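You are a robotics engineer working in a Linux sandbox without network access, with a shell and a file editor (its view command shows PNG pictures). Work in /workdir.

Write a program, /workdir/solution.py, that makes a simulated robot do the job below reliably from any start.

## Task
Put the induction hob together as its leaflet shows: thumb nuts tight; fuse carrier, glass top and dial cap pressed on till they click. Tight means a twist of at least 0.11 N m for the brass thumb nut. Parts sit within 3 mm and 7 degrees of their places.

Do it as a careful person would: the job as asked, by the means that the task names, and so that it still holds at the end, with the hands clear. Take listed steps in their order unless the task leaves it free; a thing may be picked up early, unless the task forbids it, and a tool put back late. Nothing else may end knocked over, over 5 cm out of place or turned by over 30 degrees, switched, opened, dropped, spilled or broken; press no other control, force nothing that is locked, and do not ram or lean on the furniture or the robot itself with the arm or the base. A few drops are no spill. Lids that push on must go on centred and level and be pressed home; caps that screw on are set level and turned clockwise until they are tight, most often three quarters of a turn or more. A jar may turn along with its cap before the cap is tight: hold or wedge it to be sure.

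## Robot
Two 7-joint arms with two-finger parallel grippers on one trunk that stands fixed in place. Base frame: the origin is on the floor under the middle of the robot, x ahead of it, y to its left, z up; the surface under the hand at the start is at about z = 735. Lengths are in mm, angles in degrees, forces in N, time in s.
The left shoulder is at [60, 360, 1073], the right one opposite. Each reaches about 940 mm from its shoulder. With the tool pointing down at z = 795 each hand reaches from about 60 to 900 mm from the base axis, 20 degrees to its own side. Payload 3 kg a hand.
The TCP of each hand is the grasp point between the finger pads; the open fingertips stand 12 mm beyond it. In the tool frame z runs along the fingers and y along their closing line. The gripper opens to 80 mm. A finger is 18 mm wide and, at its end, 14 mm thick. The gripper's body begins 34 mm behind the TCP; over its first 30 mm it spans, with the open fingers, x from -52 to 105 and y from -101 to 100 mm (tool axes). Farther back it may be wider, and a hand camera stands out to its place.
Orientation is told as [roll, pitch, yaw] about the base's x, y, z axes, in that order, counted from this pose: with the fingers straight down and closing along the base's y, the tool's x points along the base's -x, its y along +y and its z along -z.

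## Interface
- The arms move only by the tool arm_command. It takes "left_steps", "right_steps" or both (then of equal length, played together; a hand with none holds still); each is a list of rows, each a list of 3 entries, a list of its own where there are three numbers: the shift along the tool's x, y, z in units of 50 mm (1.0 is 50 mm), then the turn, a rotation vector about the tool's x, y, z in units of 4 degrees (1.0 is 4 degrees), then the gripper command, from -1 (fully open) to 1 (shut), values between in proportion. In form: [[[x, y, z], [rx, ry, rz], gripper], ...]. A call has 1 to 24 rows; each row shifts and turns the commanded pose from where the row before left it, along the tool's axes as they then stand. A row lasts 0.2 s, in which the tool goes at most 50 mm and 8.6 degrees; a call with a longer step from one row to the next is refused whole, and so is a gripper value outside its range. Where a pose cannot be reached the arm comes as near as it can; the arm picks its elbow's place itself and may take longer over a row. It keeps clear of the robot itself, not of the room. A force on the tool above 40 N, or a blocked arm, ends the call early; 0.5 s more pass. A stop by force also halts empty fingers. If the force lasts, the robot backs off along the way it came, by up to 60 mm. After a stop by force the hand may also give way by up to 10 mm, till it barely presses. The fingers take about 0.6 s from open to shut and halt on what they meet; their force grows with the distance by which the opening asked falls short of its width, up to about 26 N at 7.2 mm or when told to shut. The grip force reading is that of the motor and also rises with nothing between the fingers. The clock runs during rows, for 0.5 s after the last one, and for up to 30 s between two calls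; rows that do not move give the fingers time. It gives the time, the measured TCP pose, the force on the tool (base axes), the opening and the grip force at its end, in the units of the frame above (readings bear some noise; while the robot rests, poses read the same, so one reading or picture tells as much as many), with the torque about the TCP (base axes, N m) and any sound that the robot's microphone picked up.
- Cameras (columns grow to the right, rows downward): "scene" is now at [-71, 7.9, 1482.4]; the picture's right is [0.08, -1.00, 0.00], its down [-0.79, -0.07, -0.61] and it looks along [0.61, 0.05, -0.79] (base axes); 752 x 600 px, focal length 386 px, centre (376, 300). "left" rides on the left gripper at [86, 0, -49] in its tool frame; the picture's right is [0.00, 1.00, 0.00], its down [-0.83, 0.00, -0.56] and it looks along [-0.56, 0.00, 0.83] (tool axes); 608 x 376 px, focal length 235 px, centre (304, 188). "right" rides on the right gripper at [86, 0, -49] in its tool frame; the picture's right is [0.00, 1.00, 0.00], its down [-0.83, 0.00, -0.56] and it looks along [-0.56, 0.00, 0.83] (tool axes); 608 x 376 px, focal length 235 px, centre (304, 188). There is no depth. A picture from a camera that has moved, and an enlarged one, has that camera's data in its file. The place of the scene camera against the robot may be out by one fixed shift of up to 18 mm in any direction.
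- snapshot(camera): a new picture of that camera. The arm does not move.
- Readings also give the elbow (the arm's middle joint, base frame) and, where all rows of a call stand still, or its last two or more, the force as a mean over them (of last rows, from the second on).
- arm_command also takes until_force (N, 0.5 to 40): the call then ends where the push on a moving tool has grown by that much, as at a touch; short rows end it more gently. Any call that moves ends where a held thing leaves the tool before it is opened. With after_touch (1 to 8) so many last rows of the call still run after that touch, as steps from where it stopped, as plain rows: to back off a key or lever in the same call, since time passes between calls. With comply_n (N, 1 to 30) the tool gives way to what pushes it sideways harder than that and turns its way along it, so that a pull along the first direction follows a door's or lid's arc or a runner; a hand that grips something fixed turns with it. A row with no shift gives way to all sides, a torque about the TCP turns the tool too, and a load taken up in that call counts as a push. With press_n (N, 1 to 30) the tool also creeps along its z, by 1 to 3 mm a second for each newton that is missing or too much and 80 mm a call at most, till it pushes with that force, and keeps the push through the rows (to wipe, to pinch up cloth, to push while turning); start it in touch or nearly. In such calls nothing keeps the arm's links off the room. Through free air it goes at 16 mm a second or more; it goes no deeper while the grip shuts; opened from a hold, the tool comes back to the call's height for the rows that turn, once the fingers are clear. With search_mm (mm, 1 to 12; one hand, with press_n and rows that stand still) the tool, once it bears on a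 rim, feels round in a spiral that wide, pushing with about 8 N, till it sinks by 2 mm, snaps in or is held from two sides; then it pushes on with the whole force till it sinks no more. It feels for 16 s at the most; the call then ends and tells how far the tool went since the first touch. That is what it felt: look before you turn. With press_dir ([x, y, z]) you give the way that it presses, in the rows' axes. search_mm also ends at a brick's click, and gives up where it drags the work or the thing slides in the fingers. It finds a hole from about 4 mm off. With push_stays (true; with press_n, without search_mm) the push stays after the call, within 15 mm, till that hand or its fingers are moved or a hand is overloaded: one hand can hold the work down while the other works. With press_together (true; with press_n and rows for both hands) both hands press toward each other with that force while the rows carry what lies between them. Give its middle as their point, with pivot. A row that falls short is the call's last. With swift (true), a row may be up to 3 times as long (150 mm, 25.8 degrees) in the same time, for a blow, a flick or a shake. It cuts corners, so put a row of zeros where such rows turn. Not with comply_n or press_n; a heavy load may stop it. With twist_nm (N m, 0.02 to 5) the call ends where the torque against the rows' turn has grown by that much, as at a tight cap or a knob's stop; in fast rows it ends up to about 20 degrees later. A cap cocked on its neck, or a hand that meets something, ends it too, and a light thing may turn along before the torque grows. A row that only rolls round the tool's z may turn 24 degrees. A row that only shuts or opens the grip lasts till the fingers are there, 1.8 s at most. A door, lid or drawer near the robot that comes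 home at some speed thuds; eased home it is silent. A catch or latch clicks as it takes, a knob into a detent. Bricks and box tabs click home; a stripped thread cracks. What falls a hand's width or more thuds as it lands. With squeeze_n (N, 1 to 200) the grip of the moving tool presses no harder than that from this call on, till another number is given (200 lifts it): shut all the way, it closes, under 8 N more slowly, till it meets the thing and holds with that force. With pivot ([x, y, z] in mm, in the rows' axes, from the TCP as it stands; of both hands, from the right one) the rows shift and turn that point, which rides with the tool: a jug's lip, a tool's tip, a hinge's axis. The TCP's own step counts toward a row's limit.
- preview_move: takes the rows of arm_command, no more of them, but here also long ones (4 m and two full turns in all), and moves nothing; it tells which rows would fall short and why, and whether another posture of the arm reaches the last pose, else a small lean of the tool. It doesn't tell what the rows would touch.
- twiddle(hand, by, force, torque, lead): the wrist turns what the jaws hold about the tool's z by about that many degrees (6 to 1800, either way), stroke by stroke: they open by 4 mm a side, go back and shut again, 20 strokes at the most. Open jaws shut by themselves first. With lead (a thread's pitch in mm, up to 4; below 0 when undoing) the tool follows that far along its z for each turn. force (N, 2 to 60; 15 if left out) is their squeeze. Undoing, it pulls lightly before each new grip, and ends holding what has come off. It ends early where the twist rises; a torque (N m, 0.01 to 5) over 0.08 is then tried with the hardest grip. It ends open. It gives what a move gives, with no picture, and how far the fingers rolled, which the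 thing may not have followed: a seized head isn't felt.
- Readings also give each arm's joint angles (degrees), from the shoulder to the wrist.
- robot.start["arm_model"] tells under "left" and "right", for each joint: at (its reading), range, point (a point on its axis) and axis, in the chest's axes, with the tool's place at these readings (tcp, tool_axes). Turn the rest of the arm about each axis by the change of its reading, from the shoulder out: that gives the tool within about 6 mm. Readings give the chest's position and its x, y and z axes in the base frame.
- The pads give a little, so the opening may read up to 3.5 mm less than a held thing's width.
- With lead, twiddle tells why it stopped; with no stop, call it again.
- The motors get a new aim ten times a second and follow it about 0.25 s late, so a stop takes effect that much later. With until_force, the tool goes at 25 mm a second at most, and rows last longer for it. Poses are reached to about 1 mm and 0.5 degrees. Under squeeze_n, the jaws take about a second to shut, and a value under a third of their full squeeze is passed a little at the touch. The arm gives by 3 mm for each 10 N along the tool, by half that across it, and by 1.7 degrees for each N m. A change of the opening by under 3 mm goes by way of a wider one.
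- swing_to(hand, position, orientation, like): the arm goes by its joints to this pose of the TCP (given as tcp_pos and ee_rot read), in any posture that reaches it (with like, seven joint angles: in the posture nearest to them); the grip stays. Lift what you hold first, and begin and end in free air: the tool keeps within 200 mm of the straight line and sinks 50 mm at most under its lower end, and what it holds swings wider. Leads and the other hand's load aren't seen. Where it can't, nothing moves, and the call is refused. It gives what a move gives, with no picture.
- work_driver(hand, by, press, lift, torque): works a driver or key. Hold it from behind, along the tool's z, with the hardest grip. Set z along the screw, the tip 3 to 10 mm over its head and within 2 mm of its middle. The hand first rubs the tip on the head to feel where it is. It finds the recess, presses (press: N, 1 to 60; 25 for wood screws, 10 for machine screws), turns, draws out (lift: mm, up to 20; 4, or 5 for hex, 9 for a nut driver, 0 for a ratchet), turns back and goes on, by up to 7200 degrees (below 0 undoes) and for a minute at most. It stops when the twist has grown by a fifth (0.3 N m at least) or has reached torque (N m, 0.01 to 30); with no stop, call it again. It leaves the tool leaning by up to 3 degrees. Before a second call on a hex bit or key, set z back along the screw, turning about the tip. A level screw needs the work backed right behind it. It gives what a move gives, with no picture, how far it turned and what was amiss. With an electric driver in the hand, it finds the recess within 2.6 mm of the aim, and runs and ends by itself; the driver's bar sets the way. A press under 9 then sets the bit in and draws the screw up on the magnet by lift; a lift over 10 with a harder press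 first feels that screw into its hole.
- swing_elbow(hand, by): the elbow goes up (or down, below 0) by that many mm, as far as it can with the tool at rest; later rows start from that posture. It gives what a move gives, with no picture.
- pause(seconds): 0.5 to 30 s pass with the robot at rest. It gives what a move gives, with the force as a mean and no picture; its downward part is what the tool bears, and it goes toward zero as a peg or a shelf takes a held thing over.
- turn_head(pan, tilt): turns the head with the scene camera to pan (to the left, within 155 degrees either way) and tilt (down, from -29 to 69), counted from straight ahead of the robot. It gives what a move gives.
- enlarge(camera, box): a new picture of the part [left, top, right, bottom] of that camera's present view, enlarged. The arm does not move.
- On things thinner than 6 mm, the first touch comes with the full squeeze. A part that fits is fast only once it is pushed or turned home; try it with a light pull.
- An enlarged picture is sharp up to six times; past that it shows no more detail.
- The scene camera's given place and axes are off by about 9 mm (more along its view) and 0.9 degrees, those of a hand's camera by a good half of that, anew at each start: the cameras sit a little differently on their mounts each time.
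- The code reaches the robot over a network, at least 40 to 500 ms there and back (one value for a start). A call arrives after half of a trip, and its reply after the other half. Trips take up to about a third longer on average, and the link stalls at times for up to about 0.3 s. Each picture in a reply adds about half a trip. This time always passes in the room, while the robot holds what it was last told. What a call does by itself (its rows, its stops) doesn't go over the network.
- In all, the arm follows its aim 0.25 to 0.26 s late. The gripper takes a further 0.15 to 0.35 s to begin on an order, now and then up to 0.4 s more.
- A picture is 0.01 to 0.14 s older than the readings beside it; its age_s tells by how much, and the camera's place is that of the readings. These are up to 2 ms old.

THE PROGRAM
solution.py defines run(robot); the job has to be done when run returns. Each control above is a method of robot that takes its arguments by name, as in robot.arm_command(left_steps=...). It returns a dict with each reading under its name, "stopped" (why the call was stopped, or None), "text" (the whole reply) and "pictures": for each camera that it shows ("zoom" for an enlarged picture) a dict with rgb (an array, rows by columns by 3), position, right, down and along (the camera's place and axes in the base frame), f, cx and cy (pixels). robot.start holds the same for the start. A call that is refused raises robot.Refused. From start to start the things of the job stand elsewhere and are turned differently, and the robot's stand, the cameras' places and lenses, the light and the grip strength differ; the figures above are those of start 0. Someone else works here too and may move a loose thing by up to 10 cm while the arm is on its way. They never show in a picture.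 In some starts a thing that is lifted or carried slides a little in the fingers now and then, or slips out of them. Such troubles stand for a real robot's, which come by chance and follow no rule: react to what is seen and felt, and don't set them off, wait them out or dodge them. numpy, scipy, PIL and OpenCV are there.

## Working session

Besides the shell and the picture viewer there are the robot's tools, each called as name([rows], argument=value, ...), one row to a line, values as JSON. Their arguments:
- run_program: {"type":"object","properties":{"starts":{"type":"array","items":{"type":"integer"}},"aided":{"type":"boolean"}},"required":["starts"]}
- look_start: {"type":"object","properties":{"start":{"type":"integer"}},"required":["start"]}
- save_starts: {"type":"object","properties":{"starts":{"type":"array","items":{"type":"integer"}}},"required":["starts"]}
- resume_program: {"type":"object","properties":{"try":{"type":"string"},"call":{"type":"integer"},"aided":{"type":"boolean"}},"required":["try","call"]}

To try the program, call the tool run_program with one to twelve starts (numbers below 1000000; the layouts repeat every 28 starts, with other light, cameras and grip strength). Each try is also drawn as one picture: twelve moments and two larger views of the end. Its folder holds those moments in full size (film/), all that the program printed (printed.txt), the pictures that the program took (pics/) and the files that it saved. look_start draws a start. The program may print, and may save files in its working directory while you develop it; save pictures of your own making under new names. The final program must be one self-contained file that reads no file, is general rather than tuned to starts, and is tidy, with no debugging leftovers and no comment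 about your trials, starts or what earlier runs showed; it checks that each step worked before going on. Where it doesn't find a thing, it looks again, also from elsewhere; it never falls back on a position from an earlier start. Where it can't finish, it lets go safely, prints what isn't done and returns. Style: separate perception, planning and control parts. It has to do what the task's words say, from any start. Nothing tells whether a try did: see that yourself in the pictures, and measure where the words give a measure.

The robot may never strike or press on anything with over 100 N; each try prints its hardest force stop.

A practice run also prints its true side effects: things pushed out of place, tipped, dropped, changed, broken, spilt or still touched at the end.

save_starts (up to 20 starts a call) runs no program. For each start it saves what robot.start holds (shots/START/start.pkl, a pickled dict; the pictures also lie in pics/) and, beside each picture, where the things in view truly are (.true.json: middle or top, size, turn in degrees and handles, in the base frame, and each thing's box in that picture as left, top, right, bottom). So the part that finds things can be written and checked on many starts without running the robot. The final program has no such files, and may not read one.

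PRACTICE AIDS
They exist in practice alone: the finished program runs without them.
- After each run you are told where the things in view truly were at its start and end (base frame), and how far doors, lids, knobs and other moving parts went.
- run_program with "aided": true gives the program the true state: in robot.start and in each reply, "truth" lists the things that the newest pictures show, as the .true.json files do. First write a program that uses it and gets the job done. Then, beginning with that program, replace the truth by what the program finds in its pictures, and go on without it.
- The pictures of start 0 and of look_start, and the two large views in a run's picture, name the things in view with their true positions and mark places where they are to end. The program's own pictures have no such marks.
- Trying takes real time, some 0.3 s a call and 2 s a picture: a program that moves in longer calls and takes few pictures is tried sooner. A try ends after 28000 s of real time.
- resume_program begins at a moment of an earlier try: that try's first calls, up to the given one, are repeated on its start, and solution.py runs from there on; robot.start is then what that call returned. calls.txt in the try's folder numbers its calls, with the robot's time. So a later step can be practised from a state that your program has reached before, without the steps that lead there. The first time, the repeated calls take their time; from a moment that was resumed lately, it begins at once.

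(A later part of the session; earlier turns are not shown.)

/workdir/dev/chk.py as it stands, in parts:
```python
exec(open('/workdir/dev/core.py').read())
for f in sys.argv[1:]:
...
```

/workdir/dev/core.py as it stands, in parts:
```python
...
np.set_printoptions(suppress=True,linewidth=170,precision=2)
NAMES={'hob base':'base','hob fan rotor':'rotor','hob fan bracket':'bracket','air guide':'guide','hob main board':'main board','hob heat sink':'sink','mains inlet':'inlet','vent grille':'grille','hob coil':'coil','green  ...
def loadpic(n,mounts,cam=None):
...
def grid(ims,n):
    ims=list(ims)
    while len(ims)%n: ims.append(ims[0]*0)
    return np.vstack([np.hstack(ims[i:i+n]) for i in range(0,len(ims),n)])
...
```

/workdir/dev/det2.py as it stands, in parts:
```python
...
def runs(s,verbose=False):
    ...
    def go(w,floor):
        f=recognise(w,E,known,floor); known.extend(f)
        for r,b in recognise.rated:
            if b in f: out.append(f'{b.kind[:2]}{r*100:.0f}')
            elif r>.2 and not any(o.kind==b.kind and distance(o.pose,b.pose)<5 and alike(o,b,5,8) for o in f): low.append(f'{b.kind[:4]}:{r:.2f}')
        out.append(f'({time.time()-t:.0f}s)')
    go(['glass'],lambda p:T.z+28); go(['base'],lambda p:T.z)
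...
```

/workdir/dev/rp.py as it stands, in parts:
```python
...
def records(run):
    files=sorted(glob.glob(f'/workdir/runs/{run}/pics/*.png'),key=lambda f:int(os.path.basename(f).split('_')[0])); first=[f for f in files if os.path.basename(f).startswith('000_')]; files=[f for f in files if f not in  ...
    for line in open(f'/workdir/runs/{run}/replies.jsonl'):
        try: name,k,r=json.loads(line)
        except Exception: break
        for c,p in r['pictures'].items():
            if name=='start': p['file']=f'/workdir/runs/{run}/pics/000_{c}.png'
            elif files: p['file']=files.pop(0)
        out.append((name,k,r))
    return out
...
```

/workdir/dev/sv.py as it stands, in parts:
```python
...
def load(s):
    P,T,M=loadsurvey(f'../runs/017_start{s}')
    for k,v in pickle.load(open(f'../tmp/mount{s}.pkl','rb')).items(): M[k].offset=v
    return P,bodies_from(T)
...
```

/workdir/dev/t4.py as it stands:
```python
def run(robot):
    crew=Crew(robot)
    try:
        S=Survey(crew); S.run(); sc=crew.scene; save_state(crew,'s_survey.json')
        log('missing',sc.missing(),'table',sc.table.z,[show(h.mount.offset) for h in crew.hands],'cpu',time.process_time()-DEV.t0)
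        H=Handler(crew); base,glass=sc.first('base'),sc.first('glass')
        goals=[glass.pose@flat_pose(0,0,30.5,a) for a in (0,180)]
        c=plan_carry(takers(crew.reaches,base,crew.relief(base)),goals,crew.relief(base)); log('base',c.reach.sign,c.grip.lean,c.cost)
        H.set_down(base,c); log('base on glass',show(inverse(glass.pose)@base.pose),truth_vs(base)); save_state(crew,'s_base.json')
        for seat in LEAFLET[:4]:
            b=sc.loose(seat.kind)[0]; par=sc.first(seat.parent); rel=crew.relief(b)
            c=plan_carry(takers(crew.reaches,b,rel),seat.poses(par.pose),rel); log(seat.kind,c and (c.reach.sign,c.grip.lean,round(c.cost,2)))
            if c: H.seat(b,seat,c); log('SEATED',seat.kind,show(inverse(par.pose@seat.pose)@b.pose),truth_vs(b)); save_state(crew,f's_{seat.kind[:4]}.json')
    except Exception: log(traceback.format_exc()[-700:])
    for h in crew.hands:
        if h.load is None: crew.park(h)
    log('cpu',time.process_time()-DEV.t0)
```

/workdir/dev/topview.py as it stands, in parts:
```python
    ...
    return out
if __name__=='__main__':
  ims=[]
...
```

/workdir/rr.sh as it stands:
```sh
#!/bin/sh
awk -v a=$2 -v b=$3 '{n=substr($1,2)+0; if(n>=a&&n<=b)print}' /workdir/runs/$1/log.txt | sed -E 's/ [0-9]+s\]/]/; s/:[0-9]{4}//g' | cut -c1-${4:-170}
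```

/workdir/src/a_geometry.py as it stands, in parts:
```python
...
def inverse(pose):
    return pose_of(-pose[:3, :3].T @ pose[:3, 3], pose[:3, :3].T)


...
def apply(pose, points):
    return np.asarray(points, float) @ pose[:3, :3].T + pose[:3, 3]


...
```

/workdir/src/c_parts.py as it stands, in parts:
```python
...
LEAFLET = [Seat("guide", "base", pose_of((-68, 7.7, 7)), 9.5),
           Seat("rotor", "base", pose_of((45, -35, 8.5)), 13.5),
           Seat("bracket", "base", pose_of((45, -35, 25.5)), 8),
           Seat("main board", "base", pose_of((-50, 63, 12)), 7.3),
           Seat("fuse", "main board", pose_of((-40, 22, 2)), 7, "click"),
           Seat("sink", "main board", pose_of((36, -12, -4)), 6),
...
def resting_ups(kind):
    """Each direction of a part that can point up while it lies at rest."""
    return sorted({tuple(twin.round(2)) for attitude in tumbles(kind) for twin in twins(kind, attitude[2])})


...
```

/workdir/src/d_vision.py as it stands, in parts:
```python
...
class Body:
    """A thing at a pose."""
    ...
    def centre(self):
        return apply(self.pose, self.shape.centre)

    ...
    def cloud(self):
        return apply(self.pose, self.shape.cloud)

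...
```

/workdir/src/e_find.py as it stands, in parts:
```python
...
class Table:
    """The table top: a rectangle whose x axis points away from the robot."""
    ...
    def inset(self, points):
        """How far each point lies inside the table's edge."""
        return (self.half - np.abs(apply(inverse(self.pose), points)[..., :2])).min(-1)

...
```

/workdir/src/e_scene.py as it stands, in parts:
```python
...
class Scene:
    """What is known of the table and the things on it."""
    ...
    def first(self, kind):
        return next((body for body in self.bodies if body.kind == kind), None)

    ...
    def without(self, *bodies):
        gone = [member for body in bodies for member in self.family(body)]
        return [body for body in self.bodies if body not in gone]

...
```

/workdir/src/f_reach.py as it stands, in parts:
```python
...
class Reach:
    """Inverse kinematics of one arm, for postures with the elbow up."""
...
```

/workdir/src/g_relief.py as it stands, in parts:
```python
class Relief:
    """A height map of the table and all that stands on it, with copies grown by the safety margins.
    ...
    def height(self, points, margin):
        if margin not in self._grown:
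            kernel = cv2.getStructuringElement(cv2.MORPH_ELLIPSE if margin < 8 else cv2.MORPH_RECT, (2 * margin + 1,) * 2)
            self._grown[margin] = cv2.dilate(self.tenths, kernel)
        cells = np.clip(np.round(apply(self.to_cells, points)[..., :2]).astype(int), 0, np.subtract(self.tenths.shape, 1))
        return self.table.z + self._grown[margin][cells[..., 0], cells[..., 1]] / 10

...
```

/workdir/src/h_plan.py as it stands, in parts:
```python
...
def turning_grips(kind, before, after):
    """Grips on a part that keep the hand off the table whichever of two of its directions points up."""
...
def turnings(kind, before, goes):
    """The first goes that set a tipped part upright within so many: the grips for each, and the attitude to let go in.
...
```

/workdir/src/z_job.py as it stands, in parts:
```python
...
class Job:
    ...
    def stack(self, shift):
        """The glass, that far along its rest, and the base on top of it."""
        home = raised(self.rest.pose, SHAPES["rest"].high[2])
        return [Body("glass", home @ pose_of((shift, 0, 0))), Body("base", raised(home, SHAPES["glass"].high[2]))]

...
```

```bash
cd /workdir; cat > tmp/seen.py <<'EOF'
exec(open('/workdir/dev/core.py').read())
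run,kind=sys.argv[1:3]
f=max(glob.glob(f'/workdir/runs/{run}/s_*.json'),key=lambda f:json.load(open(f))['n']); d=json.load(open(f))
s=json.load(open(f'/workdir/runs/{run}/'+(sys.argv[3] if len(sys.argv)>3 else 's_base.json'))); P={k:np.array(p) for k,p,_ in s['bodies']}; T=Table(*map(np.array,s['table'])); last=None
for t in d['truth']:
    if NAMES.get(t['name'])==kind and t['centre'][2]<850 and (last is None or np.linalg.norm(np.subtract(t['centre'],last))>6):
        last=t['centre']; print(np.round(t['centre']),'tilt',t['tilt'],'base',apply(inverse(P['base']),t['centre']).round(),'glass',apply(inverse(P['glass']),t['centre']).round()[:2],'inset',T.inset(np.array(t['centre'])).round())
EOF
python3 tmp/seen.py 030_start118 nut s_survey.json; for a in "030_start120 grille" "030_start122 grille" "030_start126 rotor" "030_start130 grille"; do echo $a; python3 tmp/seen.py $a | tail -7; done
```

```text
[421. 281. 741.] tilt 0 base [ 234. -146.    6.] glass [-109. -158.] inset 51.0
[266.  94. 741.] tilt 0 base [ 475. -124.    6.] glass [ 133. -140.] inset 48.0
[620. 133. 741.] tilt 0 base [198.  99.   6.] glass [-140.   88.] inset 297.0
[267.  94. 754.] tilt 0 base [ 475. -123.   19.] glass [ 132. -139.] inset 49.0
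[242.   1. 485.] tilt 74 base [ 558.  -75. -250.] glass [217. -93.] inset -34.0
[  95. -194.   55.] tilt 90 base [ 800.  -42. -680.] glass [460. -64.] inset -276.0
[421. 281. 756.] tilt 0 base [ 234. -146.   21.] glass [-109. -158.] inset 51.0
[759. 330. 766.] tilt 0 base [-40.  58.  31.] glass [-379.   52.] inset 256.0
[757. 332. 755.] tilt 0 base [-40.  55.  20.] glass [-379.   49.] inset 253.0
[758. 331. 748.] tilt 0 base [-40.  57.  13.] glass [-379.   51.] inset 255.0
[758. 331. 741.] tilt 0 base [-40.  57.   6.] glass [-379.   51.] inset 255.0
[757. 330. 755.] tilt 1 base [-38.  57.  20.] glass [-377.   51.] inset 255.0
[446.  26. 848.] tilt 0 base [396.  51. 113.] glass [58. 37.] inset 127.0
[444.  26. 842.] tilt 0 base [398.  50. 107.] glass [59. 36.] inset 126.0
[443.  23. 849.] tilt 1 base [401.  51. 114.] glass [62. 37.] inset 123.0
[ 699. -227.  823.] tilt 2 base [397. 409.  88.] glass [ 65. 395.] inset 126.0
[ 701. -225.  793.] tilt 2 base [394. 409.  58.] glass [ 62. 395.] inset 129.0
[ 698. -227.  785.] tilt 0 base [398. 409.  50.] glass [ 66. 394.] inset 126.0
030_start120 grille
[675. -52. 770.] tilt 1 base [ 40. 238. -24.] glass [ 42. 238.] inset 135.0
[675. -52. 762.] tilt 1 base [ 40. 238. -32.] glass [ 42. 238.] inset 135.0
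[675. -52. 754.] tilt 1 base [ 40. 238. -40.] glass [ 42. 238.] inset 135.0
[676. -53. 747.] tilt 1 base [ 40. 240. -47.] glass [ 42. 240.] inset 135.0
[675. -53. 761.] tilt 0 base [ 41. 239. -33.] glass [ 42. 239.] inset 134.0
[669. 208. 813.] tilt 180 base [-135.   47.   19.] glass [-135.   47.] inset 280.0
[664. 212. 813.] tilt 180 base [-135.   40.   19.] glass [-134.   41.] inset 274.0
030_start122 grille
[605. -80. 833.] tilt 1 base [110. 262.  39.] glass [109. 263.] inset 63.0
[606. -81. 772.] tilt 0 base [110. 264. -22.] glass [109. 264.] inset 63.0
[606. -82. 761.] tilt 0 base [111. 265. -33.] glass [110. 265.] inset 62.0
[606. -81. 754.] tilt 1 base [110. 264. -40.] glass [109. 264.] inset 63.0
[605. -81. 747.] tilt 0 base [111. 263. -47.] glass [110. 263.] inset 62.0
[605. -81. 761.] tilt 0 base [111. 263. -33.] glass [110. 263.] inset 62.0
[599. 191. 813.] tilt 0 base [-74.  63.  19.] glass [-74.  63.] inset 250.0
030_start126 rotor
[768. 118. 743.] tilt 0 base [-179.  185.  -51.] glass [-177.  185.] inset 346.0
[768. 107. 743.] tilt 0 base [-171.  193.  -51.] glass [-170.  193.] inset 338.0
[769. 106. 758.] tilt 0 base [-171.  195.  -36.] glass [-170.  195.] inset 336.0
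[530. 107. 815.] tilt 9 base [-1. 27. 21.] glass [ 1. 27.] inset 200.0
[525. 112. 815.] tilt 10 base [-1. 20. 21.] glass [ 1. 20.] inset 200.0
[525. 126. 815.] tilt 10 base [-10.  10.  21.] glass [-9. 10.] inset 210.0
[508. 152. 815.] tilt 10 base [-16. -21.  21.] glass [-15. -21.] inset 210.0
030_start130 grille
[538. 263. 833.] tilt 29 base [-146.  -74.   39.] glass [-147.  -74.] inset 147.0
[720. 367. 759.] tilt 16 base [-348.  -15.  -35.] glass [-348.  -15.] inset 204.0
[717. 366. 747.] tilt 1 base [-345.  -17.  -47.] glass [-345.  -17.] inset 203.0
[715. 363. 760.] tilt 0 base [-341.  -16.  -34.] glass [-342.  -16.] inset 204.0
[715. 363. 810.] tilt 0 base [-341.  -16.   16.] glass [-342.  -16.] inset 204.0
[715. 363. 747.] tilt 0 base [-341.  -16.  -47.] glass [-342.  -16.] inset 204.0
[1035.  217.  747.] tilt 0 base [-458.  316.  -47.] glass [-459.  315.] inset 222.0
```

```bash
cd /workdir; python3 - <<'EOF'
import cv2,glob,numpy as np
def g(run,n): 
    f=sorted(glob.glob(f'runs/030_start{run}/f{n:04d}_*.jpg')); im=cv2.imread(f[0]); return im[:,-608:]
import os
for run,k in ((117,'nut'),(120,'nut'),(119,'senso'),(130,'grill'),(117,'rotor')): print(run,[os.path.basename(f)[1:5] for f in sorted(glob.glob(f'runs/030_start{run}/f*_{k}.jpg'))])
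ims=[cv2.imread('runs/030_start122/f0233_inlet.jpg'),cv2.imread('runs/030_start122/f0244_inlet.jpg')]
cv2.imwrite('tmp/o.png',np.vstack(ims))
EOF
```

```text
117 ['0143', '0150', '0155', '0164', '0208', '0216', '0221', '0230', '0745', '0752', '0756', '0766', '0769', '0777', '0785', '0792', '0796', '0801', '0934', '0942', '0946', '0951', '0972', '0975', '0982', '0991', '0998', '1002', '1011', '1014', '1021', '1025', '1030', '1050']
120 ['0160', '0167', '0171', '0180', '0223', '0230', '0235', '0246', '1453', '1460', '1465', '1470', '1492', '1496', '1503', '1512', '1519', '1523', '1528', '1655', '1662', '1667', '1672', '1693']
119 ['0720', '0728', '0736', '0747', '0759', '0771']
130 ['0648', '0656', '0690', '0698', '0703', '0708', '0716', '0722', '0730', '0734', '0742', '0746', '0751', '0759', '0762', '0769', '0772', '0784', '0791', '0795', '0802', '0806', '0811', '0819', '0822', '0829', '0832', '0840', '0843', '0851', '0854', '0862', '0866', '0875', '0878']
117 ['0344', '0352', '0360', '0367', '0401', '0409', '0417', '0581', '0589', '0597', '0605', '0613']
```

View /workdir/tmp/o.png

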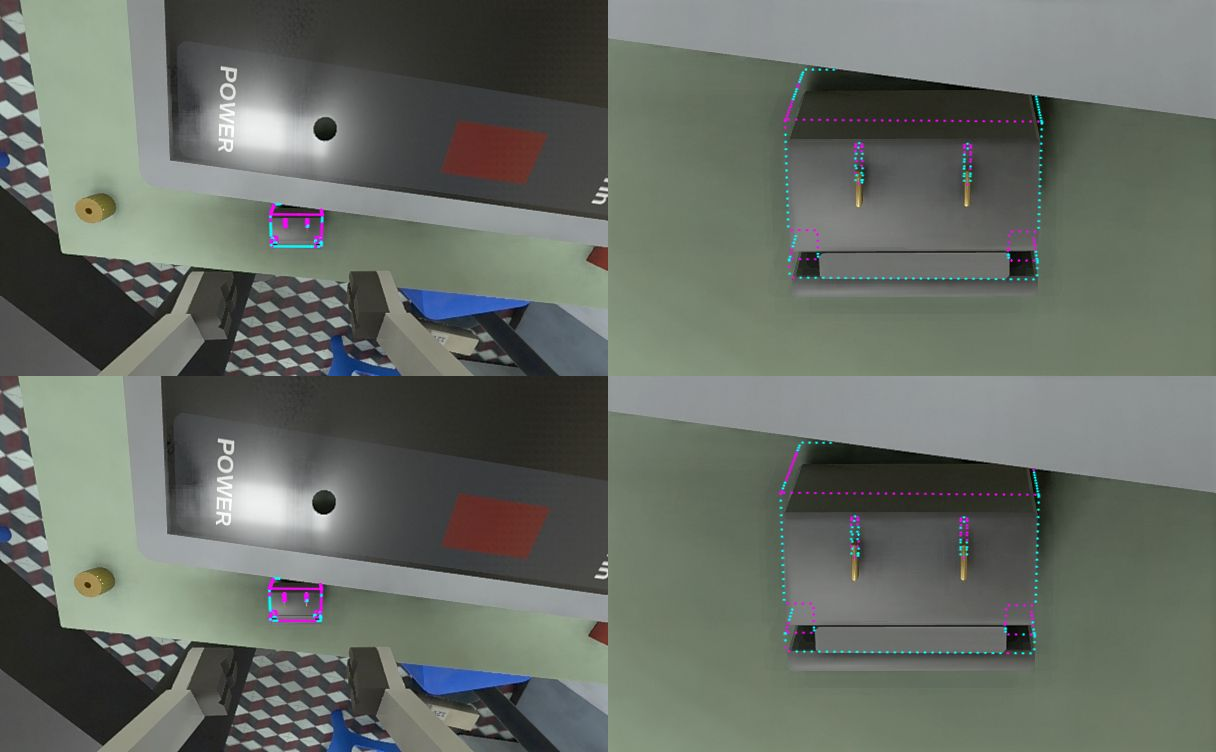

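```bash
cd /workdir; python3 - <<'EOF'
import cv2,glob,numpy as np
def g(run,n,w=400): 
    f=sorted(glob.glob(f'runs/030_start{run}/f{n:04d}_*.jpg')); im=cv2.imread(f[0])[:,-608:]; im=im[:,304-w//2:304+w//2].copy(); cv2.putText(im,f'{run}:{n}',(4,16),0,.6,(0,255,255),1); return im
r1=np.hstack([g(117,769),g(117,785),g(120,1512)]); r2=np.hstack([g(119,720),g(119,736),g(117,401)])
cv2.imwrite('tmp/o.png',np.vstack([r1,r2]))
EOF
./rr.sh 030_start119 729 744 130 | grep -E "recog|fit|FIT|arm_c"; ./rr.sh 030_start117 368 405 130 | grep -E "recog|fit|FIT"; ./rr.sh 030_start120 843 949 100 | grep -E "recog" | grep -v ': $' | head -8;  ./rr.sh 030_start117 800 832 210 | grep -E "lower|twid|resists|twist" | head -12
```

```text
[733]   recognise sensor 1 views: sensor 0.70 @649,-193
[736]   fit sensor 0.69 d -1.9 3.0 -0.3 0.0 0.0 0.0
[736]   fit sensor 0.69 d -0.1 0.2 -0.0 0.0 0.0 0.0
[739]   . arm_c ('until_force', 6) r z 758.0 F [0.2, 0.4, -0.4] w 34.8 
[744]   recognise sensor 1 views: sensor 0.82 @649,-194
[374]   recognise rotor 1 views: 
[401]   FIT-FAIL rotor 0.58 d 0.5 -0.5 1.1 2.7 -0.3 0.5
[405]   recognise rotor 1 views: rotor 0.58 @853,-98
[808] lower -> True 1.7 of 10 xy [-0.1  0.2]
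[809]   . twidd ('by', 900) ('force', 30) ('torque', 0.14300000000000002) ('lead', 0.25) l z 852.9 F [-0.3, -0.7, -0.9] w 28.2  fingers rolled: 900.0 strokes: 6 T 0.02
[811]   . twidd ('by', 900) ('force', 30) ('torque', 0.14300000000000002) ('lead', 0.25) l z 852.6 F [-0.5, 0.7, 0.3] w 28.4  fingers rolled: 900.0 strokes: 6 T 0.0
[813]   . twidd ('by', 900) ('force', 30) ('torque', 0.14300000000000002) ('lead', 0.25) l z 854.2 F [0.1, 0.1, 0.9] w 28.0  fingers rolled: 900.0 strokes: 6 T 0.0
[817]   . arm_c ('twist_nm', 0.12100000000000001) l z 854.2 F [-0.6, -0.4, 0.4] w 16.5  T 0.01
[818] resists -> False z 854.1
[819]   . twidd ('by', 900) ('force', 30) ('torque', 0.14300000000000002) ('lead', 0.25) l z 855.4 F [-0.3, 0.0, 0.2] w 27.6  fingers rolled: 900.0 strokes: 6 T 0.0
[823]   . arm_c ('twist_nm', 0.12100000000000001) l z 853.2 F [0.3, 0.0, 0.5] w 16.9  T 0.02
[824] resists -> False z 853.2
[825]   . twidd ('by', 900) ('force', 30) ('torque', 0.14300000000000002) ('lead', 0.25) l z 852.8 F [-1.1, -1.0, 0.6] w 28.2  fingers rolled: 900.0 strokes: 6 T 0.0
[829]   . arm_c ('twist_nm', 0.12100000000000001) l z 853.9 F [-0.2, 0.0, -0.6] w 16.9  T 0.01
[830] resists -> False z 853.9
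```

View /workdir/tmp/o.png

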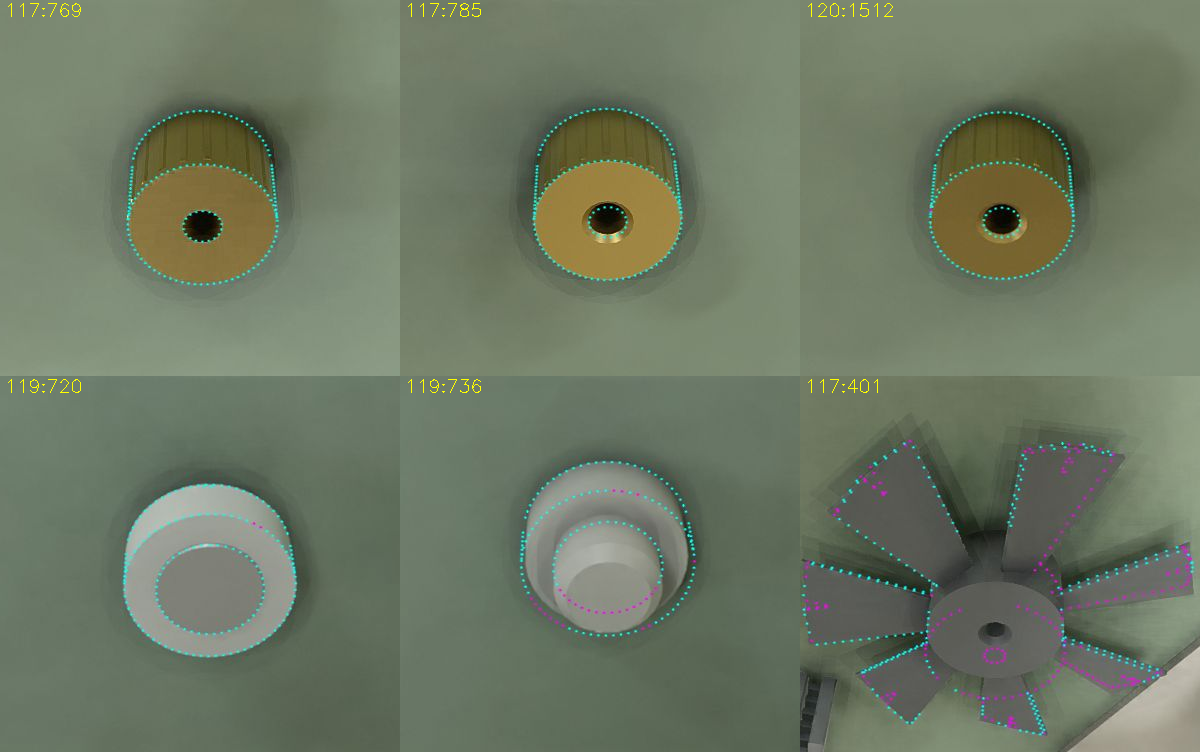

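```bash
cd /workdir; grep -n -A62 "^class EdgeMatch" src/d_vision.py | cut -d- -f2- ; grep -A8 "^def sample" src/d_vision.py; grep -E "^[A-Z]+ = Belief|^[A-Z, ]+ = Belief" src/*.py; ./rr.sh 030_start130 703 735 190 | grep -vE "fit base" | tail -16
```

```text
94:class EdgeMatch:
    """The visible edge points of a body in one picture, each with the picture's edges across it."""

    def __init__(self, body, picture, others, reach):
        self.body, self.picture = body, picture
        local, tangent, weight, owner = body.shape.outline(apply(inverse(body.pose), picture.eye))
        points = apply(body.pose, local)
        pixels = picture.project(points)
        along = picture.project(apply(body.pose, local + 0.1 * tangent)) - pixels
        self.whole = weight.sum()
        depth = apply(inverse(picture.pose), points)[:, 2]
        scale = np.maximum(depth, 1.0) / picture.focal
        slant = np.linalg.norm(along, axis=1) * scale / 0.1
        seen = picture.shows(points, [b for b in others if b is not body]) & (slant > 0.25)
        self.local, self.pixels, self.scale, self.owner = local[seen], pixels[seen], scale[seen], owner[seen]
        self.weight = weight[seen] * np.minimum(slant[seen], 1.0)
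        self.tangent = unit(along[seen])
        self.normal = self.tangent[:, ::-1] * (1, -1)
        self.offsets, self.strength = self._find(reach) if seen.any() else (np.zeros((0, 1)), np.zeros((0, 1)))

    def _find(self, reach):
        span = int(np.ceil(reach / np.median(self.scale))) + 3
        steps = np.arange(-span, span + 1.0)
        grid = self.pixels[:, None] + steps[:, None] * self.normal[:, None]
        gx, gy = (sum(sample(image, grid + t * self.tangent[:, None]) for t in (-1.5, 0, 1.5)) / 3
                  for image in self.picture.slopes)
        across, along = (np.sqrt(((gx * way[:, :1, None] + gy * way[:, 1:, None]) ** 2).mean(2))
                         for way in (self.normal, self.tangent))
        before, here, after = across[:, :-2], across[:, 1:-1], across[:, 2:]
        peak = (here >= before) & (here > after) & (here > 0.9) & (along[:, 1:-1] < 0.55 * here)
        fine = 0.5 * (before - after) / np.minimum(before - 2 * here + after, -1e-6)
        return steps[1:-1] + np.where(peak, fine, 0), np.where(peak, here / (here + 4.0), 0)

    def misses(self, reach):
        """For each point: how far the likeliest edge is off (mm), and how much that counts."""
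        moved = ((self.picture.project(apply(self.body.pose, self.local)) - self.pixels) * self.normal).sum(1)
        miss = (self.offsets - moved[:, None]) * self.scale[:, None]
        width = np.maximum(0.6 * reach, 0.9 * self.scale)[:, None]
        liking = self.strength * np.exp(-0.5 * (miss / width) ** 2)
        rows, best = np.arange(len(miss)), liking.argmax(1)
        return miss[rows, best], liking[rows, best]

    def jacobians(self):
        """Change of the misses with a small shift and turn of the body, and of the camera."""
        camera = self.picture.pose
        world = apply(self.body.pose, self.local)
        seen = apply(inverse(camera), world)
        by_seen = np.c_[self.normal, -(self.normal * seen[:, :2]).sum(1) / seen[:, 2]]
        by_world = by_seen @ camera[:3, :3].T
        return (np.c_[by_world, np.cross(world - self.body.pose[:3, 3], by_world)],
                -np.c_[by_seen, np.cross(seen, by_seen)])


@dataclass
class Belief:
    """What is known of a pose before the fit: its spread (mm, degrees) along and about given axes."""
    spread: tuple
    axes: np.ndarray = field(default_factory=lambda: np.eye(3))

    @property
    def root(self):
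        spread = np.array(self.spread, float) * np.repeat([1, np.pi / 180], 3)
        return np.kron(np.eye(2), self.axes.T) / spread[:, None]
def sample(image, pixels, fill=0):
    pixels = pixels.astype(np.float32)
    return cv2.remap(image, pixels[..., 0], pixels[..., 1], cv2.INTER_LINEAR, borderValue=fill)


class EdgeMatch:
    """The visible edge points of a body in one picture, each with the picture's edges across it."""

    def __init__(self, body, picture, others, reach):
src/d_vision.py:LYING = Belief((20, 20, 0.05, 0.03, 0.03, 20))
src/d_vision.py:PROPPED = Belief((20, 20, 20, 20, 20, 20))
src/d_vision.py:NUDGED = Belief((4, 4, 0.02, 0.01, 0.01, 3))
src/d_vision.py:ROCKED = Belief((2, 2, 2, 1, 1, 1))
src/d_vision.py:SEATED = Belief((0.7, 0.7, 0.02, 0.01, 0.01, 0.5))
src/d_vision.py:FIXED = Belief((0.01,) * 6)
src/d_vision.py:MOUNTED = Belief((5, 5, 8, 0.6, 0.6, 0.6))
[708]   held grille 0.89 d -0.1 0.0 -0.1 0.0 -0.1 -0.0 w 3.6
[713]   . arm_c ('until_force', 4) l z 857.7 F [-0.2, -0.4, 0.8] w 3.6 TOUCH
[714]   . arm_c ('press_n', 8) ('press_dir', [-0.0017453283658983086, 0.0, 0.9999984769132875]) ('search_mm', 3) l z 849.2 F [-2.7, 0.7, 2.0] w 3.3 stopped in row 6 (left hand): it sank and 
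[716]   held grille 0.74/0.84/..14../0.94 d 2.8 -0.0 -1.2 -0.1 9.8 -0.2 w 3.3
[717]   . arm_c ('press_n', 8) ('press_dir', [-0.0558215049931638, -0.0017426069873959955, 0.9984392434701199]) l z 848.8 F [-3.3, 0.4, 7.4] w 3.3 
[717] lower -> True 23.5 of 32 xy [-1.9  1.1]
[722]   fit grille 0.60/0.71/0.73 d 0.5 1.4 22.8 15.0 -0.3 -1.0
[722] error -> grille 22.8 mm 15.1 deg vs truth [ 4.4 -4.1  6.5] yaw -0.7 tilt 31
[722] press grille 7
[725]   . arm_c ('until_force', 4) l z 860.1 F [0.4, -1.2, 0.1] w 0.0 TOUCH
[726]   . arm_c ('press_n', 7) ('press_dir', [0.001745328365898309, 0.0034906460986589443, 0.9999923845803572]) l z 859.2 F [1.0, -0.9, 7.2] w 0.0 
[730]   fit grille 0.60/0.69/0.73 d 0.5 1.0 27.0 3.5 -0.0 -0.6
[730] error -> grille 27.0 mm 3.6 deg vs truth [ 3.1 -2.6 11.1] yaw -0.3 tilt 31
[730] TROUBLE the grille does not sit right @ <module>:74 run _jobrun run mount
[734]   fit grille 0.72 d -0.1 1.2 1.5 -0.8 -0.1 0.0
[734] grasp grille left lean 0 skew 0 handle 3.8 open 16 vs truth [ 2.2 -1.9 12.6] yaw -0.3 tilt 31
```

```bash
cd /workdir; ./rr.sh 030_start130 690 884 150 | grep -E "held|lower|TOUCH|error|grasp|TROUBLE|search_mm" | sed -E "s/\('press_dir', [^)]*\)//; s/ +\. arm_c//" | head -40; python3 - <<'EOF'
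import cv2,glob,numpy as np
ims=[cv2.imread(f'runs/030_start130/{n}.jpg') for n in ('f0708_grill','f0708_base')]
cv2.imwrite('tmp/o.png',np.vstack([i for i in ims if i is not None]))
EOF
```

```text
[690] grasp grille left lean 0 skew 0 handle 3.8 open 16 vs truth [0.1 0.7 0. ] yaw -0.1 tilt 0
[698]   held grille 0.87 d -0.4 0.2 0.5 0.2 0.3 -0.0 w 3.6
[703]   held grille 0.86 d 0.1 0.0 -0.1 -0.0 -0.0 0.0 w 3.6
[708]   held grille 0.89 d -0.1 0.0 -0.1 0.0 -0.1 -0.0 w 3.6
[713] ('until_force', 4) l z 857.7 F [-0.2, -0.4, 0.8] w 3.6 TOUCH
[714] ('press_n', 8)  ('search_mm', 3) l z 849.2 F [-2.7, 0.7, 2.0] w 3.3 st
[716]   held grille 0.74/0.84/..14../0.94 d 2.8 -0.0 -1.2 -0.1 9.8 -0.2 w 3.3
[717] lower -> True 23.5 of 32 xy [-1.9  1.1]
[722] error -> grille 22.8 mm 15.1 deg vs truth [ 4.4 -4.1  6.5] yaw -0.7 tilt 31
[725] ('until_force', 4) l z 860.1 F [0.4, -1.2, 0.1] w 0.0 TOUCH
[730] error -> grille 27.0 mm 3.6 deg vs truth [ 3.1 -2.6 11.1] yaw -0.3 tilt 31
[730] TROUBLE the grille does not sit right @ <module>:74 run _jobrun run mount
[734] grasp grille left lean 0 skew 0 handle 3.8 open 16 vs truth [ 2.2 -1.9 12.6] yaw -0.3 tilt 31
[742]   held grille 0.68 d -1.9 0.2 -1.0 0.3 0.6 -0.4 w 3.3
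[746]   held grille 0.70 d -0.1 -0.0 0.4 0.1 0.2 -0.1 w 3.3
[751]   held grille 0.68 d -0.2 0.0 0.1 -0.0 -0.0 0.1 w 3.3
[756] ('until_force', 4) l z 856.4 F [-0.1, -0.8, 0.6] w 3.3 TOUCH
[757] ('press_n', 8)  ('search_mm', 3) l z 853.2 F [4.1, 1.5
[759]   held grille 0.69 d -0.2 -0.2 -1.4 -0.3 0.4 0.0 w 3.3
[759] lower -> False 28.9 of 32 xy [-0.4 -2.4]
[762]   held grille 0.70 d 0.4 0.7 -0.3 -0.1 -0.0 -1.0 w 3.3
[766] ('until_force', 4) l z 855.6 F [1.8, 0.7, 0.7] w 3.3 TOUCH
[767] ('press_n', 8)  ('search_mm', 3) l z 850.0 F [-0.6, -0.2
[769]   held grille 0.75 d 0.4 0.2 0.6 -0.1 -0.1 -0.1 w 3.3
[769] lower -> False 25.4 of 32 xy [-2.3  3.9]
[772]   held grille 0.73 d -0.5 0.0 -0.0 -0.1 -1.4 0.1 w 3.3
[778] ('until_force', 6) l z 853.9 F [0.2, -0.5, 0.8] w 3.3 TOUCH
[779] lower -> True 27.8 of 32 xy [ 2.4 -0.8]
[784] error -> grille 26.0 mm 3.0 deg vs truth [ 3.5 -3.4 11. ] yaw 0.0 tilt 29
[791] error -> grille 26.5 mm 2.2 deg vs truth [ 3.  -2.8 11.5] yaw 0.1 tilt 29
[791] TROUBLE the grille does not sit right @ <module>:74 run _jobrun run mount
[795] grasp grille left lean 0 skew 0 handle 3.8 open 16 vs truth [ 2.9 -2.6 10.9] yaw 0.2 tilt 29
[802]   held grille 0.69 d -1.7 0.2 -1.2 0.3 0.8 -0.2 w 3.0
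[806]   held grille 0.73 d -0.1 0.1 0.9 0.1 1.0 -0.2 w 3.0
[811]   held grille 0.72 d 0.0 0.0 -0.3 -0.0 -0.3 0.0 w 3.0
[816] ('until_force', 4) l z 855.2 F [0.9, 0.0, 0.8] w 3.0 TOUCH
[817] ('press_n', 8)  ('search_mm', 3) l z 852.1 F [-0.9, 0.
[819]   held grille 0.69 d -0.0 0.4 -1.5 0.2 2.0 -0.2 w 3.0
[819] lower -> False 28.0 of 32 xy [ 3.4 -1.5]
[822]   held grille 0.70 d 0.4 -0.1 0.2 -0.2 0.7 0.2 w 3.0[ WARN:0@0.012] global loadsave.cpp:275 findDecoder imread_('runs/030_start130/f0708_base.jpg'): can't open/read file: check file path/integrity
```

View /workdir/tmp/o.png

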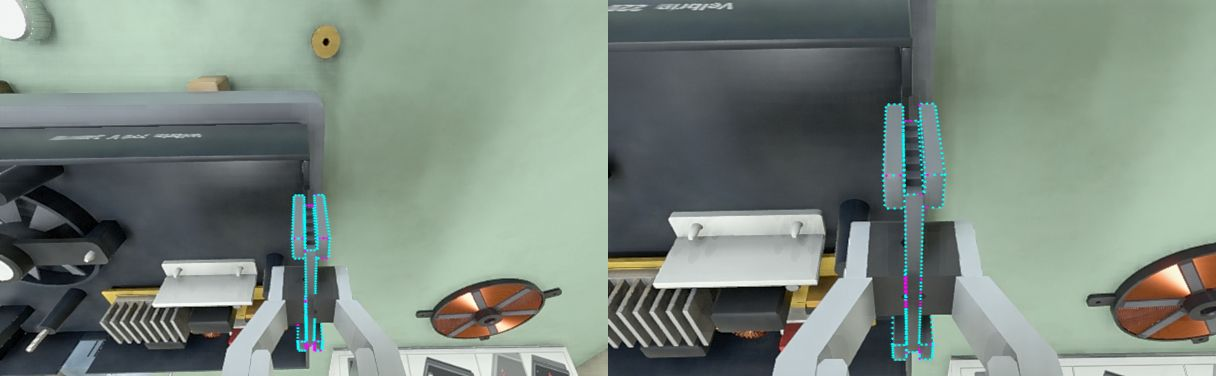

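```bash
cd /workdir; cat > tmp/turns.py <<'EOF'
exec(open('/workdir/dev/core.py').read())
for kind in sys.argv[1:] or sorted({s.kind for s in LEAFLET}-{'glass'}):
    t=time.time(); out=[]
    for up in resting_ups(kind):
        if up[2]>.75: continue
        g=next((g for g in (1,2,3) if turnings(kind,up,g)),0)
        out.append(f"{tuple(round(float(v),1) for v in up)}:{g}"+(f"/{len(turnings(kind,up,g))}" if g else '')+('' if turning_grips(kind,up,up) else '!'))
    print(kind,f'{time.time()-t:.0f}s',*[o.replace(' ','').replace('0.0','0').replace('-0,','0,').replace('1.0','1') for o in out])
EOF
python3 tmp/turns.py &
cat > dev/st.py <<'EOF'
exec(open('/workdir/dev/core.py').read())
def state(run,name):
    d=json.load(open(f'/workdir/runs/{run}/s_{name}.json')); sc=Scene(Table(*map(np.array,d['table']))); sc.bodies=[Body(k,np.array(p)) for k,p,_ in d['bodies']]
    sc.parents={b:sc.bodies[r[2]] for b,r in zip(sc.bodies,d['bodies']) if r[2] is not None}
    return sc,[Reach(s,d['start']['arm_model'][s],d['start']['chest position']) for s in('left','right')]
def mapof(sc,body,half=170):
    rel=Relief(sc.table,sc.without(body)); g=np.stack(np.meshgrid(np.arange(half,-half,-1.),np.arange(half,-half,-1.),[0.],indexing='ij'),-1)[:,:,0]+body.centre
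    h=rel.height(g,0)-sc.table.z; im=cv2.applyColorMap(np.uint8(np.clip(h*2+25*(h>0),0,255)),cv2.COLORMAP_VIRIDIS); im[sc.table.inset(g)<0]//=3
    for p in body.cloud[::2]: cv2.circle(im,(int(half-(p[1]-body.centre[1])),int(half-(p[0]-body.centre[0]))),0,(255,255,255) if p[2]>body.centre[2] else (0,0,255))
    return im
EOF
cat > tmp/cases.py <<'EOF'
exec(open('/workdir/dev/st.py').read())
CASES=[(117,'found338','guide'),(117,'found481','main board'),(119,'found1098','cap'),(122,'found533','main board'),(126,'found820','main board'),(128,'found929','sensor'),(128,'found1229','key board'),(120,'found655','rotor'),(119,'found981','key board'),(117,'found435','bracket')]
if __name__=='__main__':
    ims=[]
    for s,n,k in CASES[:8]:
        sc,R=state(f'030_start{s}',n); im=mapof(sc,sc.first(k),150); cv2.putText(im,f'{s} {k}',(4,16),0,.5,(0,255,255),1); ims.append(im)
    cv2.imwrite('/workdir/tmp/o.png',grid(ims,4))
EOF
python3 tmp/cases.py; wait; ./rr.sh 030_start128 1229 1250 150 | grep -E "fit|FIT|grasp|TOUCH"
```

```text
bracket 3s (-0.1,1,0):0 (0,0,-1):0 (0.1,-1,0):0
cap 3s (0,-1,0):1/3 (0,0,-1):2/7 (0,1,0):1/3
coil 0s (0,0,-1):0!
display 7s (-1,0,0):1/6 (0,-1,0):1/4 (0,-0.8,0.5):1/4 (0,0,-1):2/14 (0,0.8,0.5):1/4 (0,1,0):1/4 (1,0,0):1/6
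fuse 3s (-1,0,0):1/4 (0,-1,0):1/3 (0,0,-1):2/14 (0,1,0):1/3 (1,0,0):1/4
grille 10s (-1,0,0):2/4 (0,-1,0):1/4 (0,1,0):1/4 (1,0,0):2/4
guide 7s (-1,0,0):1/3 (0,-1,0):2/8 (0,0.9,-0.5):1/1 (1,0,0):1/3
inlet 7s (-1,0,0):1/4 (0,-1,0):1/3 (0,-0.1,-1):2/15 (0,1,0):1/3 (1,0,0):1/4
key board 1s (-0.9,0,-0.4):0! (-0.3,-0.2,-0.9):0! (0,-0.2,-1):0! (0.3,-0.2,-0.9):0! (0.9,0,-0.4):0!
main board 1s (0,-0.1,-1):0!
nut 1s (0,-1,0):1/3 (0,1,0):1/3
rotor 1s (0,0,-1):0!
sensor 4s (0,-1,0):1/3 (0,-0.9,0.5):1/4 (0,0,-1):2/5 (0,0.9,0.5):1/4 (0,1,0):1/3
sink 13s (-1,0,0):1/4 (0,-1,0):1/9 (0,0,-1):2/16 (0,1,0):1/9 (1,0,0):1/4
[1232]   fit key board 0.76 d 0.3 -1.1 1.0 -0.0 -0.0 0.0
[1232]   fit key board 0.73 d -0.0 0.0 0.0 0.0 0.0 -0.0
[1232] grasp key board right lean 0 skew 0 handle 16 open 28 vs truth [-1.   0.5 -5.7] yaw 0.4 tilt 4
[1235]   . arm_c ('until_force', 6) r z 755.9 F [0.3, -0.6, 0.5] w 28.2 TOUCH
[1235] TROUBLE the right hand met something beside the key board @ seat fetch take grasp fail
[1239]   fit key board 0.64 d 0.3 4.3 0.6 0.0 -0.1 0.8
[1239]   fit key board 0.64 d 0.1 0.3 0.0 -0.0 -0.0 0.0
[1239] grasp key board right lean 0 skew 0 handle 16 open 28 vs truth [ 1.2 -3.6 -5.7] yaw 0.2 tilt 4
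[1242]   . arm_c ('until_force', 6) r z 755.7 F [-0.2, -0.2, 1.0] w 28.2 TOUCH
[1242] TROUBLE the right hand met something beside the key board @ seat fetch take grasp fail
[1247]   FIT-FAIL key board 0.53 d -0.2 1.6 0.5 0.0 -0.0 -0.2
```

View /workdir/tmp/o.png

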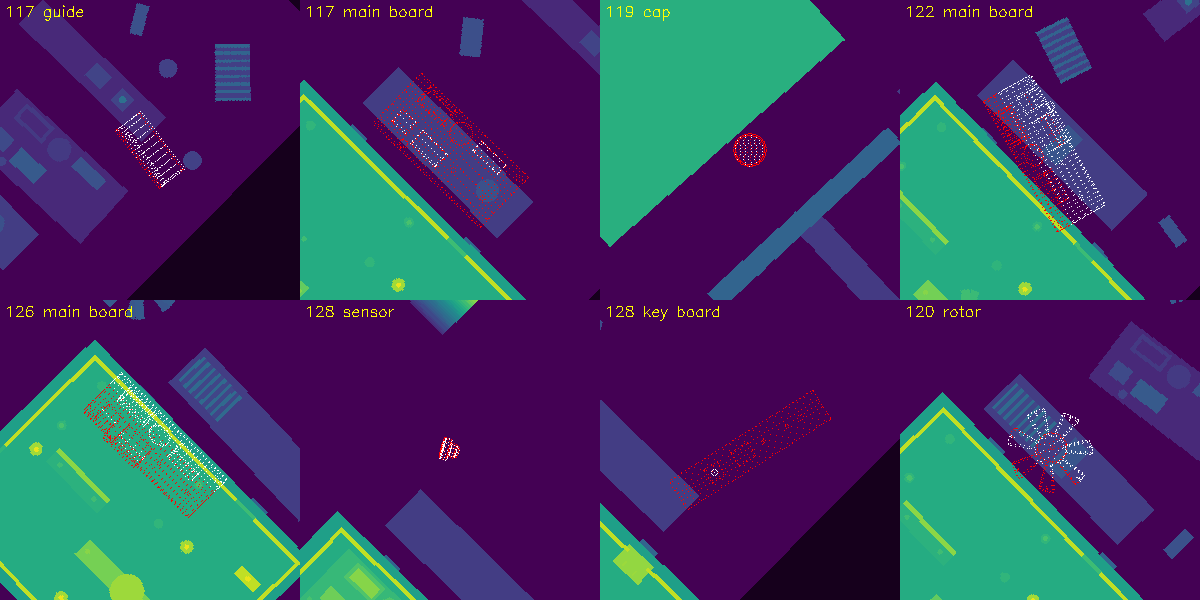

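```bash
cd /workdir; sed -n 1,86p src/d_vision.py | grep -vE '^\s*$' | sed -n 4,80p | grep -n -E "class Body|borne|slopes|def shows|shape" ; grep -n -B1 -A8 "class Body" src/*.py | cut -d- -f3-; grep -A6 "def slopes" src/d_vision.py; grep -A8 "^class Fit" src/d_vision.py; grep -n "borne" src/d_vision.py; grep "error -> inlet" runs/030_start118/log.txt; cat dev/ed.py
```

```text
2:class Body:
6:    shape: Shape = None
7:    borne: float = 1.0  # how well the last pictures bore that pose out
9:        self.shape = self.shape or SHAPES[self.kind]
12:        return apply(self.pose, self.shape.centre)
15:        return apply(self.pose, self.shape.cloud)
20:        near = np.linalg.norm(start - share[:, None] * way, axis=1) < self.shape.radius
23:            hidden[near] = self.shape.hides(apply(back, points[near]), apply(back, eye))
38:        self._slopes = None
53:        size = np.array(self.rgb.shape[1::-1])
55:    def shows(self, points, others=()):
61:    def slopes(self):
63:        if self._slopes is None:
65:            self._slopes = [cv2.Scharr(smooth, cv2.CV_32F, dx, 1 - dx, scale=1 / 32) for dx in (1, 0)]
66:        return self._slopes
@dataclass(eq=False)
src/d_vision.py:7:class Body:
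    """A thing at a pose."""
    kind: str
    pose: np.ndarray
    shape: Shape = None
    borne: float = 1.0  # how well the last pictures bore that pose out

    def __post_init__(self):
        self.shape = self.shape or SHAPES[self.kind]
    def slopes(self):
        """Colour gradients along columns and rows, with the shadows lifted."""
        if self._slopes is None:
            smooth = cv2.GaussianBlur(np.sqrt(self.rgb.astype(np.float32) + 12) * 16, (0, 0), 0.8)
            self._slopes = [cv2.Scharr(smooth, cv2.CV_32F, dx, 1 - dx, scale=1 / 32) for dx in (1, 0)]
        return self._slopes

12:    borne: float = 1.0  # how well the last pictures bore that pose out
172:    borne: float
213:    borne = sum((m.weight * (m.misses(0.7)[1] > 0.14)).sum() for m in matches)
215:    return Support(seen / max(sum(m.whole for m in matches), 1e-6), borne / max(seen, 1e-6))
226:        tried.append((result[fingers[0]].borne, picture.mount.offset))
[1245 2274s] error -> inlet 1.7 mm 5.4 deg vs truth [0.4 0.1 1.3] yaw 179.7 tilt 178
[1253 2285s] error -> inlet 1.1 mm 2.6 deg vs truth [-0.3  0.6 -0.4] yaw -179.8 tilt 178
import re
def sub(f,a,b,n=1):
    p='/workdir/src/'+f.replace('.py','')+'.py' if '/' not in f else '/workdir/'+f
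    s=open(p).read(); assert s.count(a)>=1,(f,a); open(p,'w').write(s.replace(a,b) if n==0 else s.replace(a,b,n))
def put(f,name,new):
    """replace def/class `name` (with its decorators; 'Class.method' for methods) by new text"""
    import ast
    p='/workdir/src/'+f.replace('.py','')+'.py'; s=open(p).read(); body=ast.parse(s).body
    for part in name.split('.'):
        node=next(x for x in body if getattr(x,'name',None)==part); body=node.body
    a=min([node.lineno]+[d.lineno for d in node.decorator_list])-1; L=s.split('\n'); b=node.end_lineno
    if not new:
        while b<len(L) and not L[b].strip(): b+=1
    open(p,'w').write('\n'.join(L[:a]+(new.strip('\n').split('\n') if new else [])+L[b:]))
```

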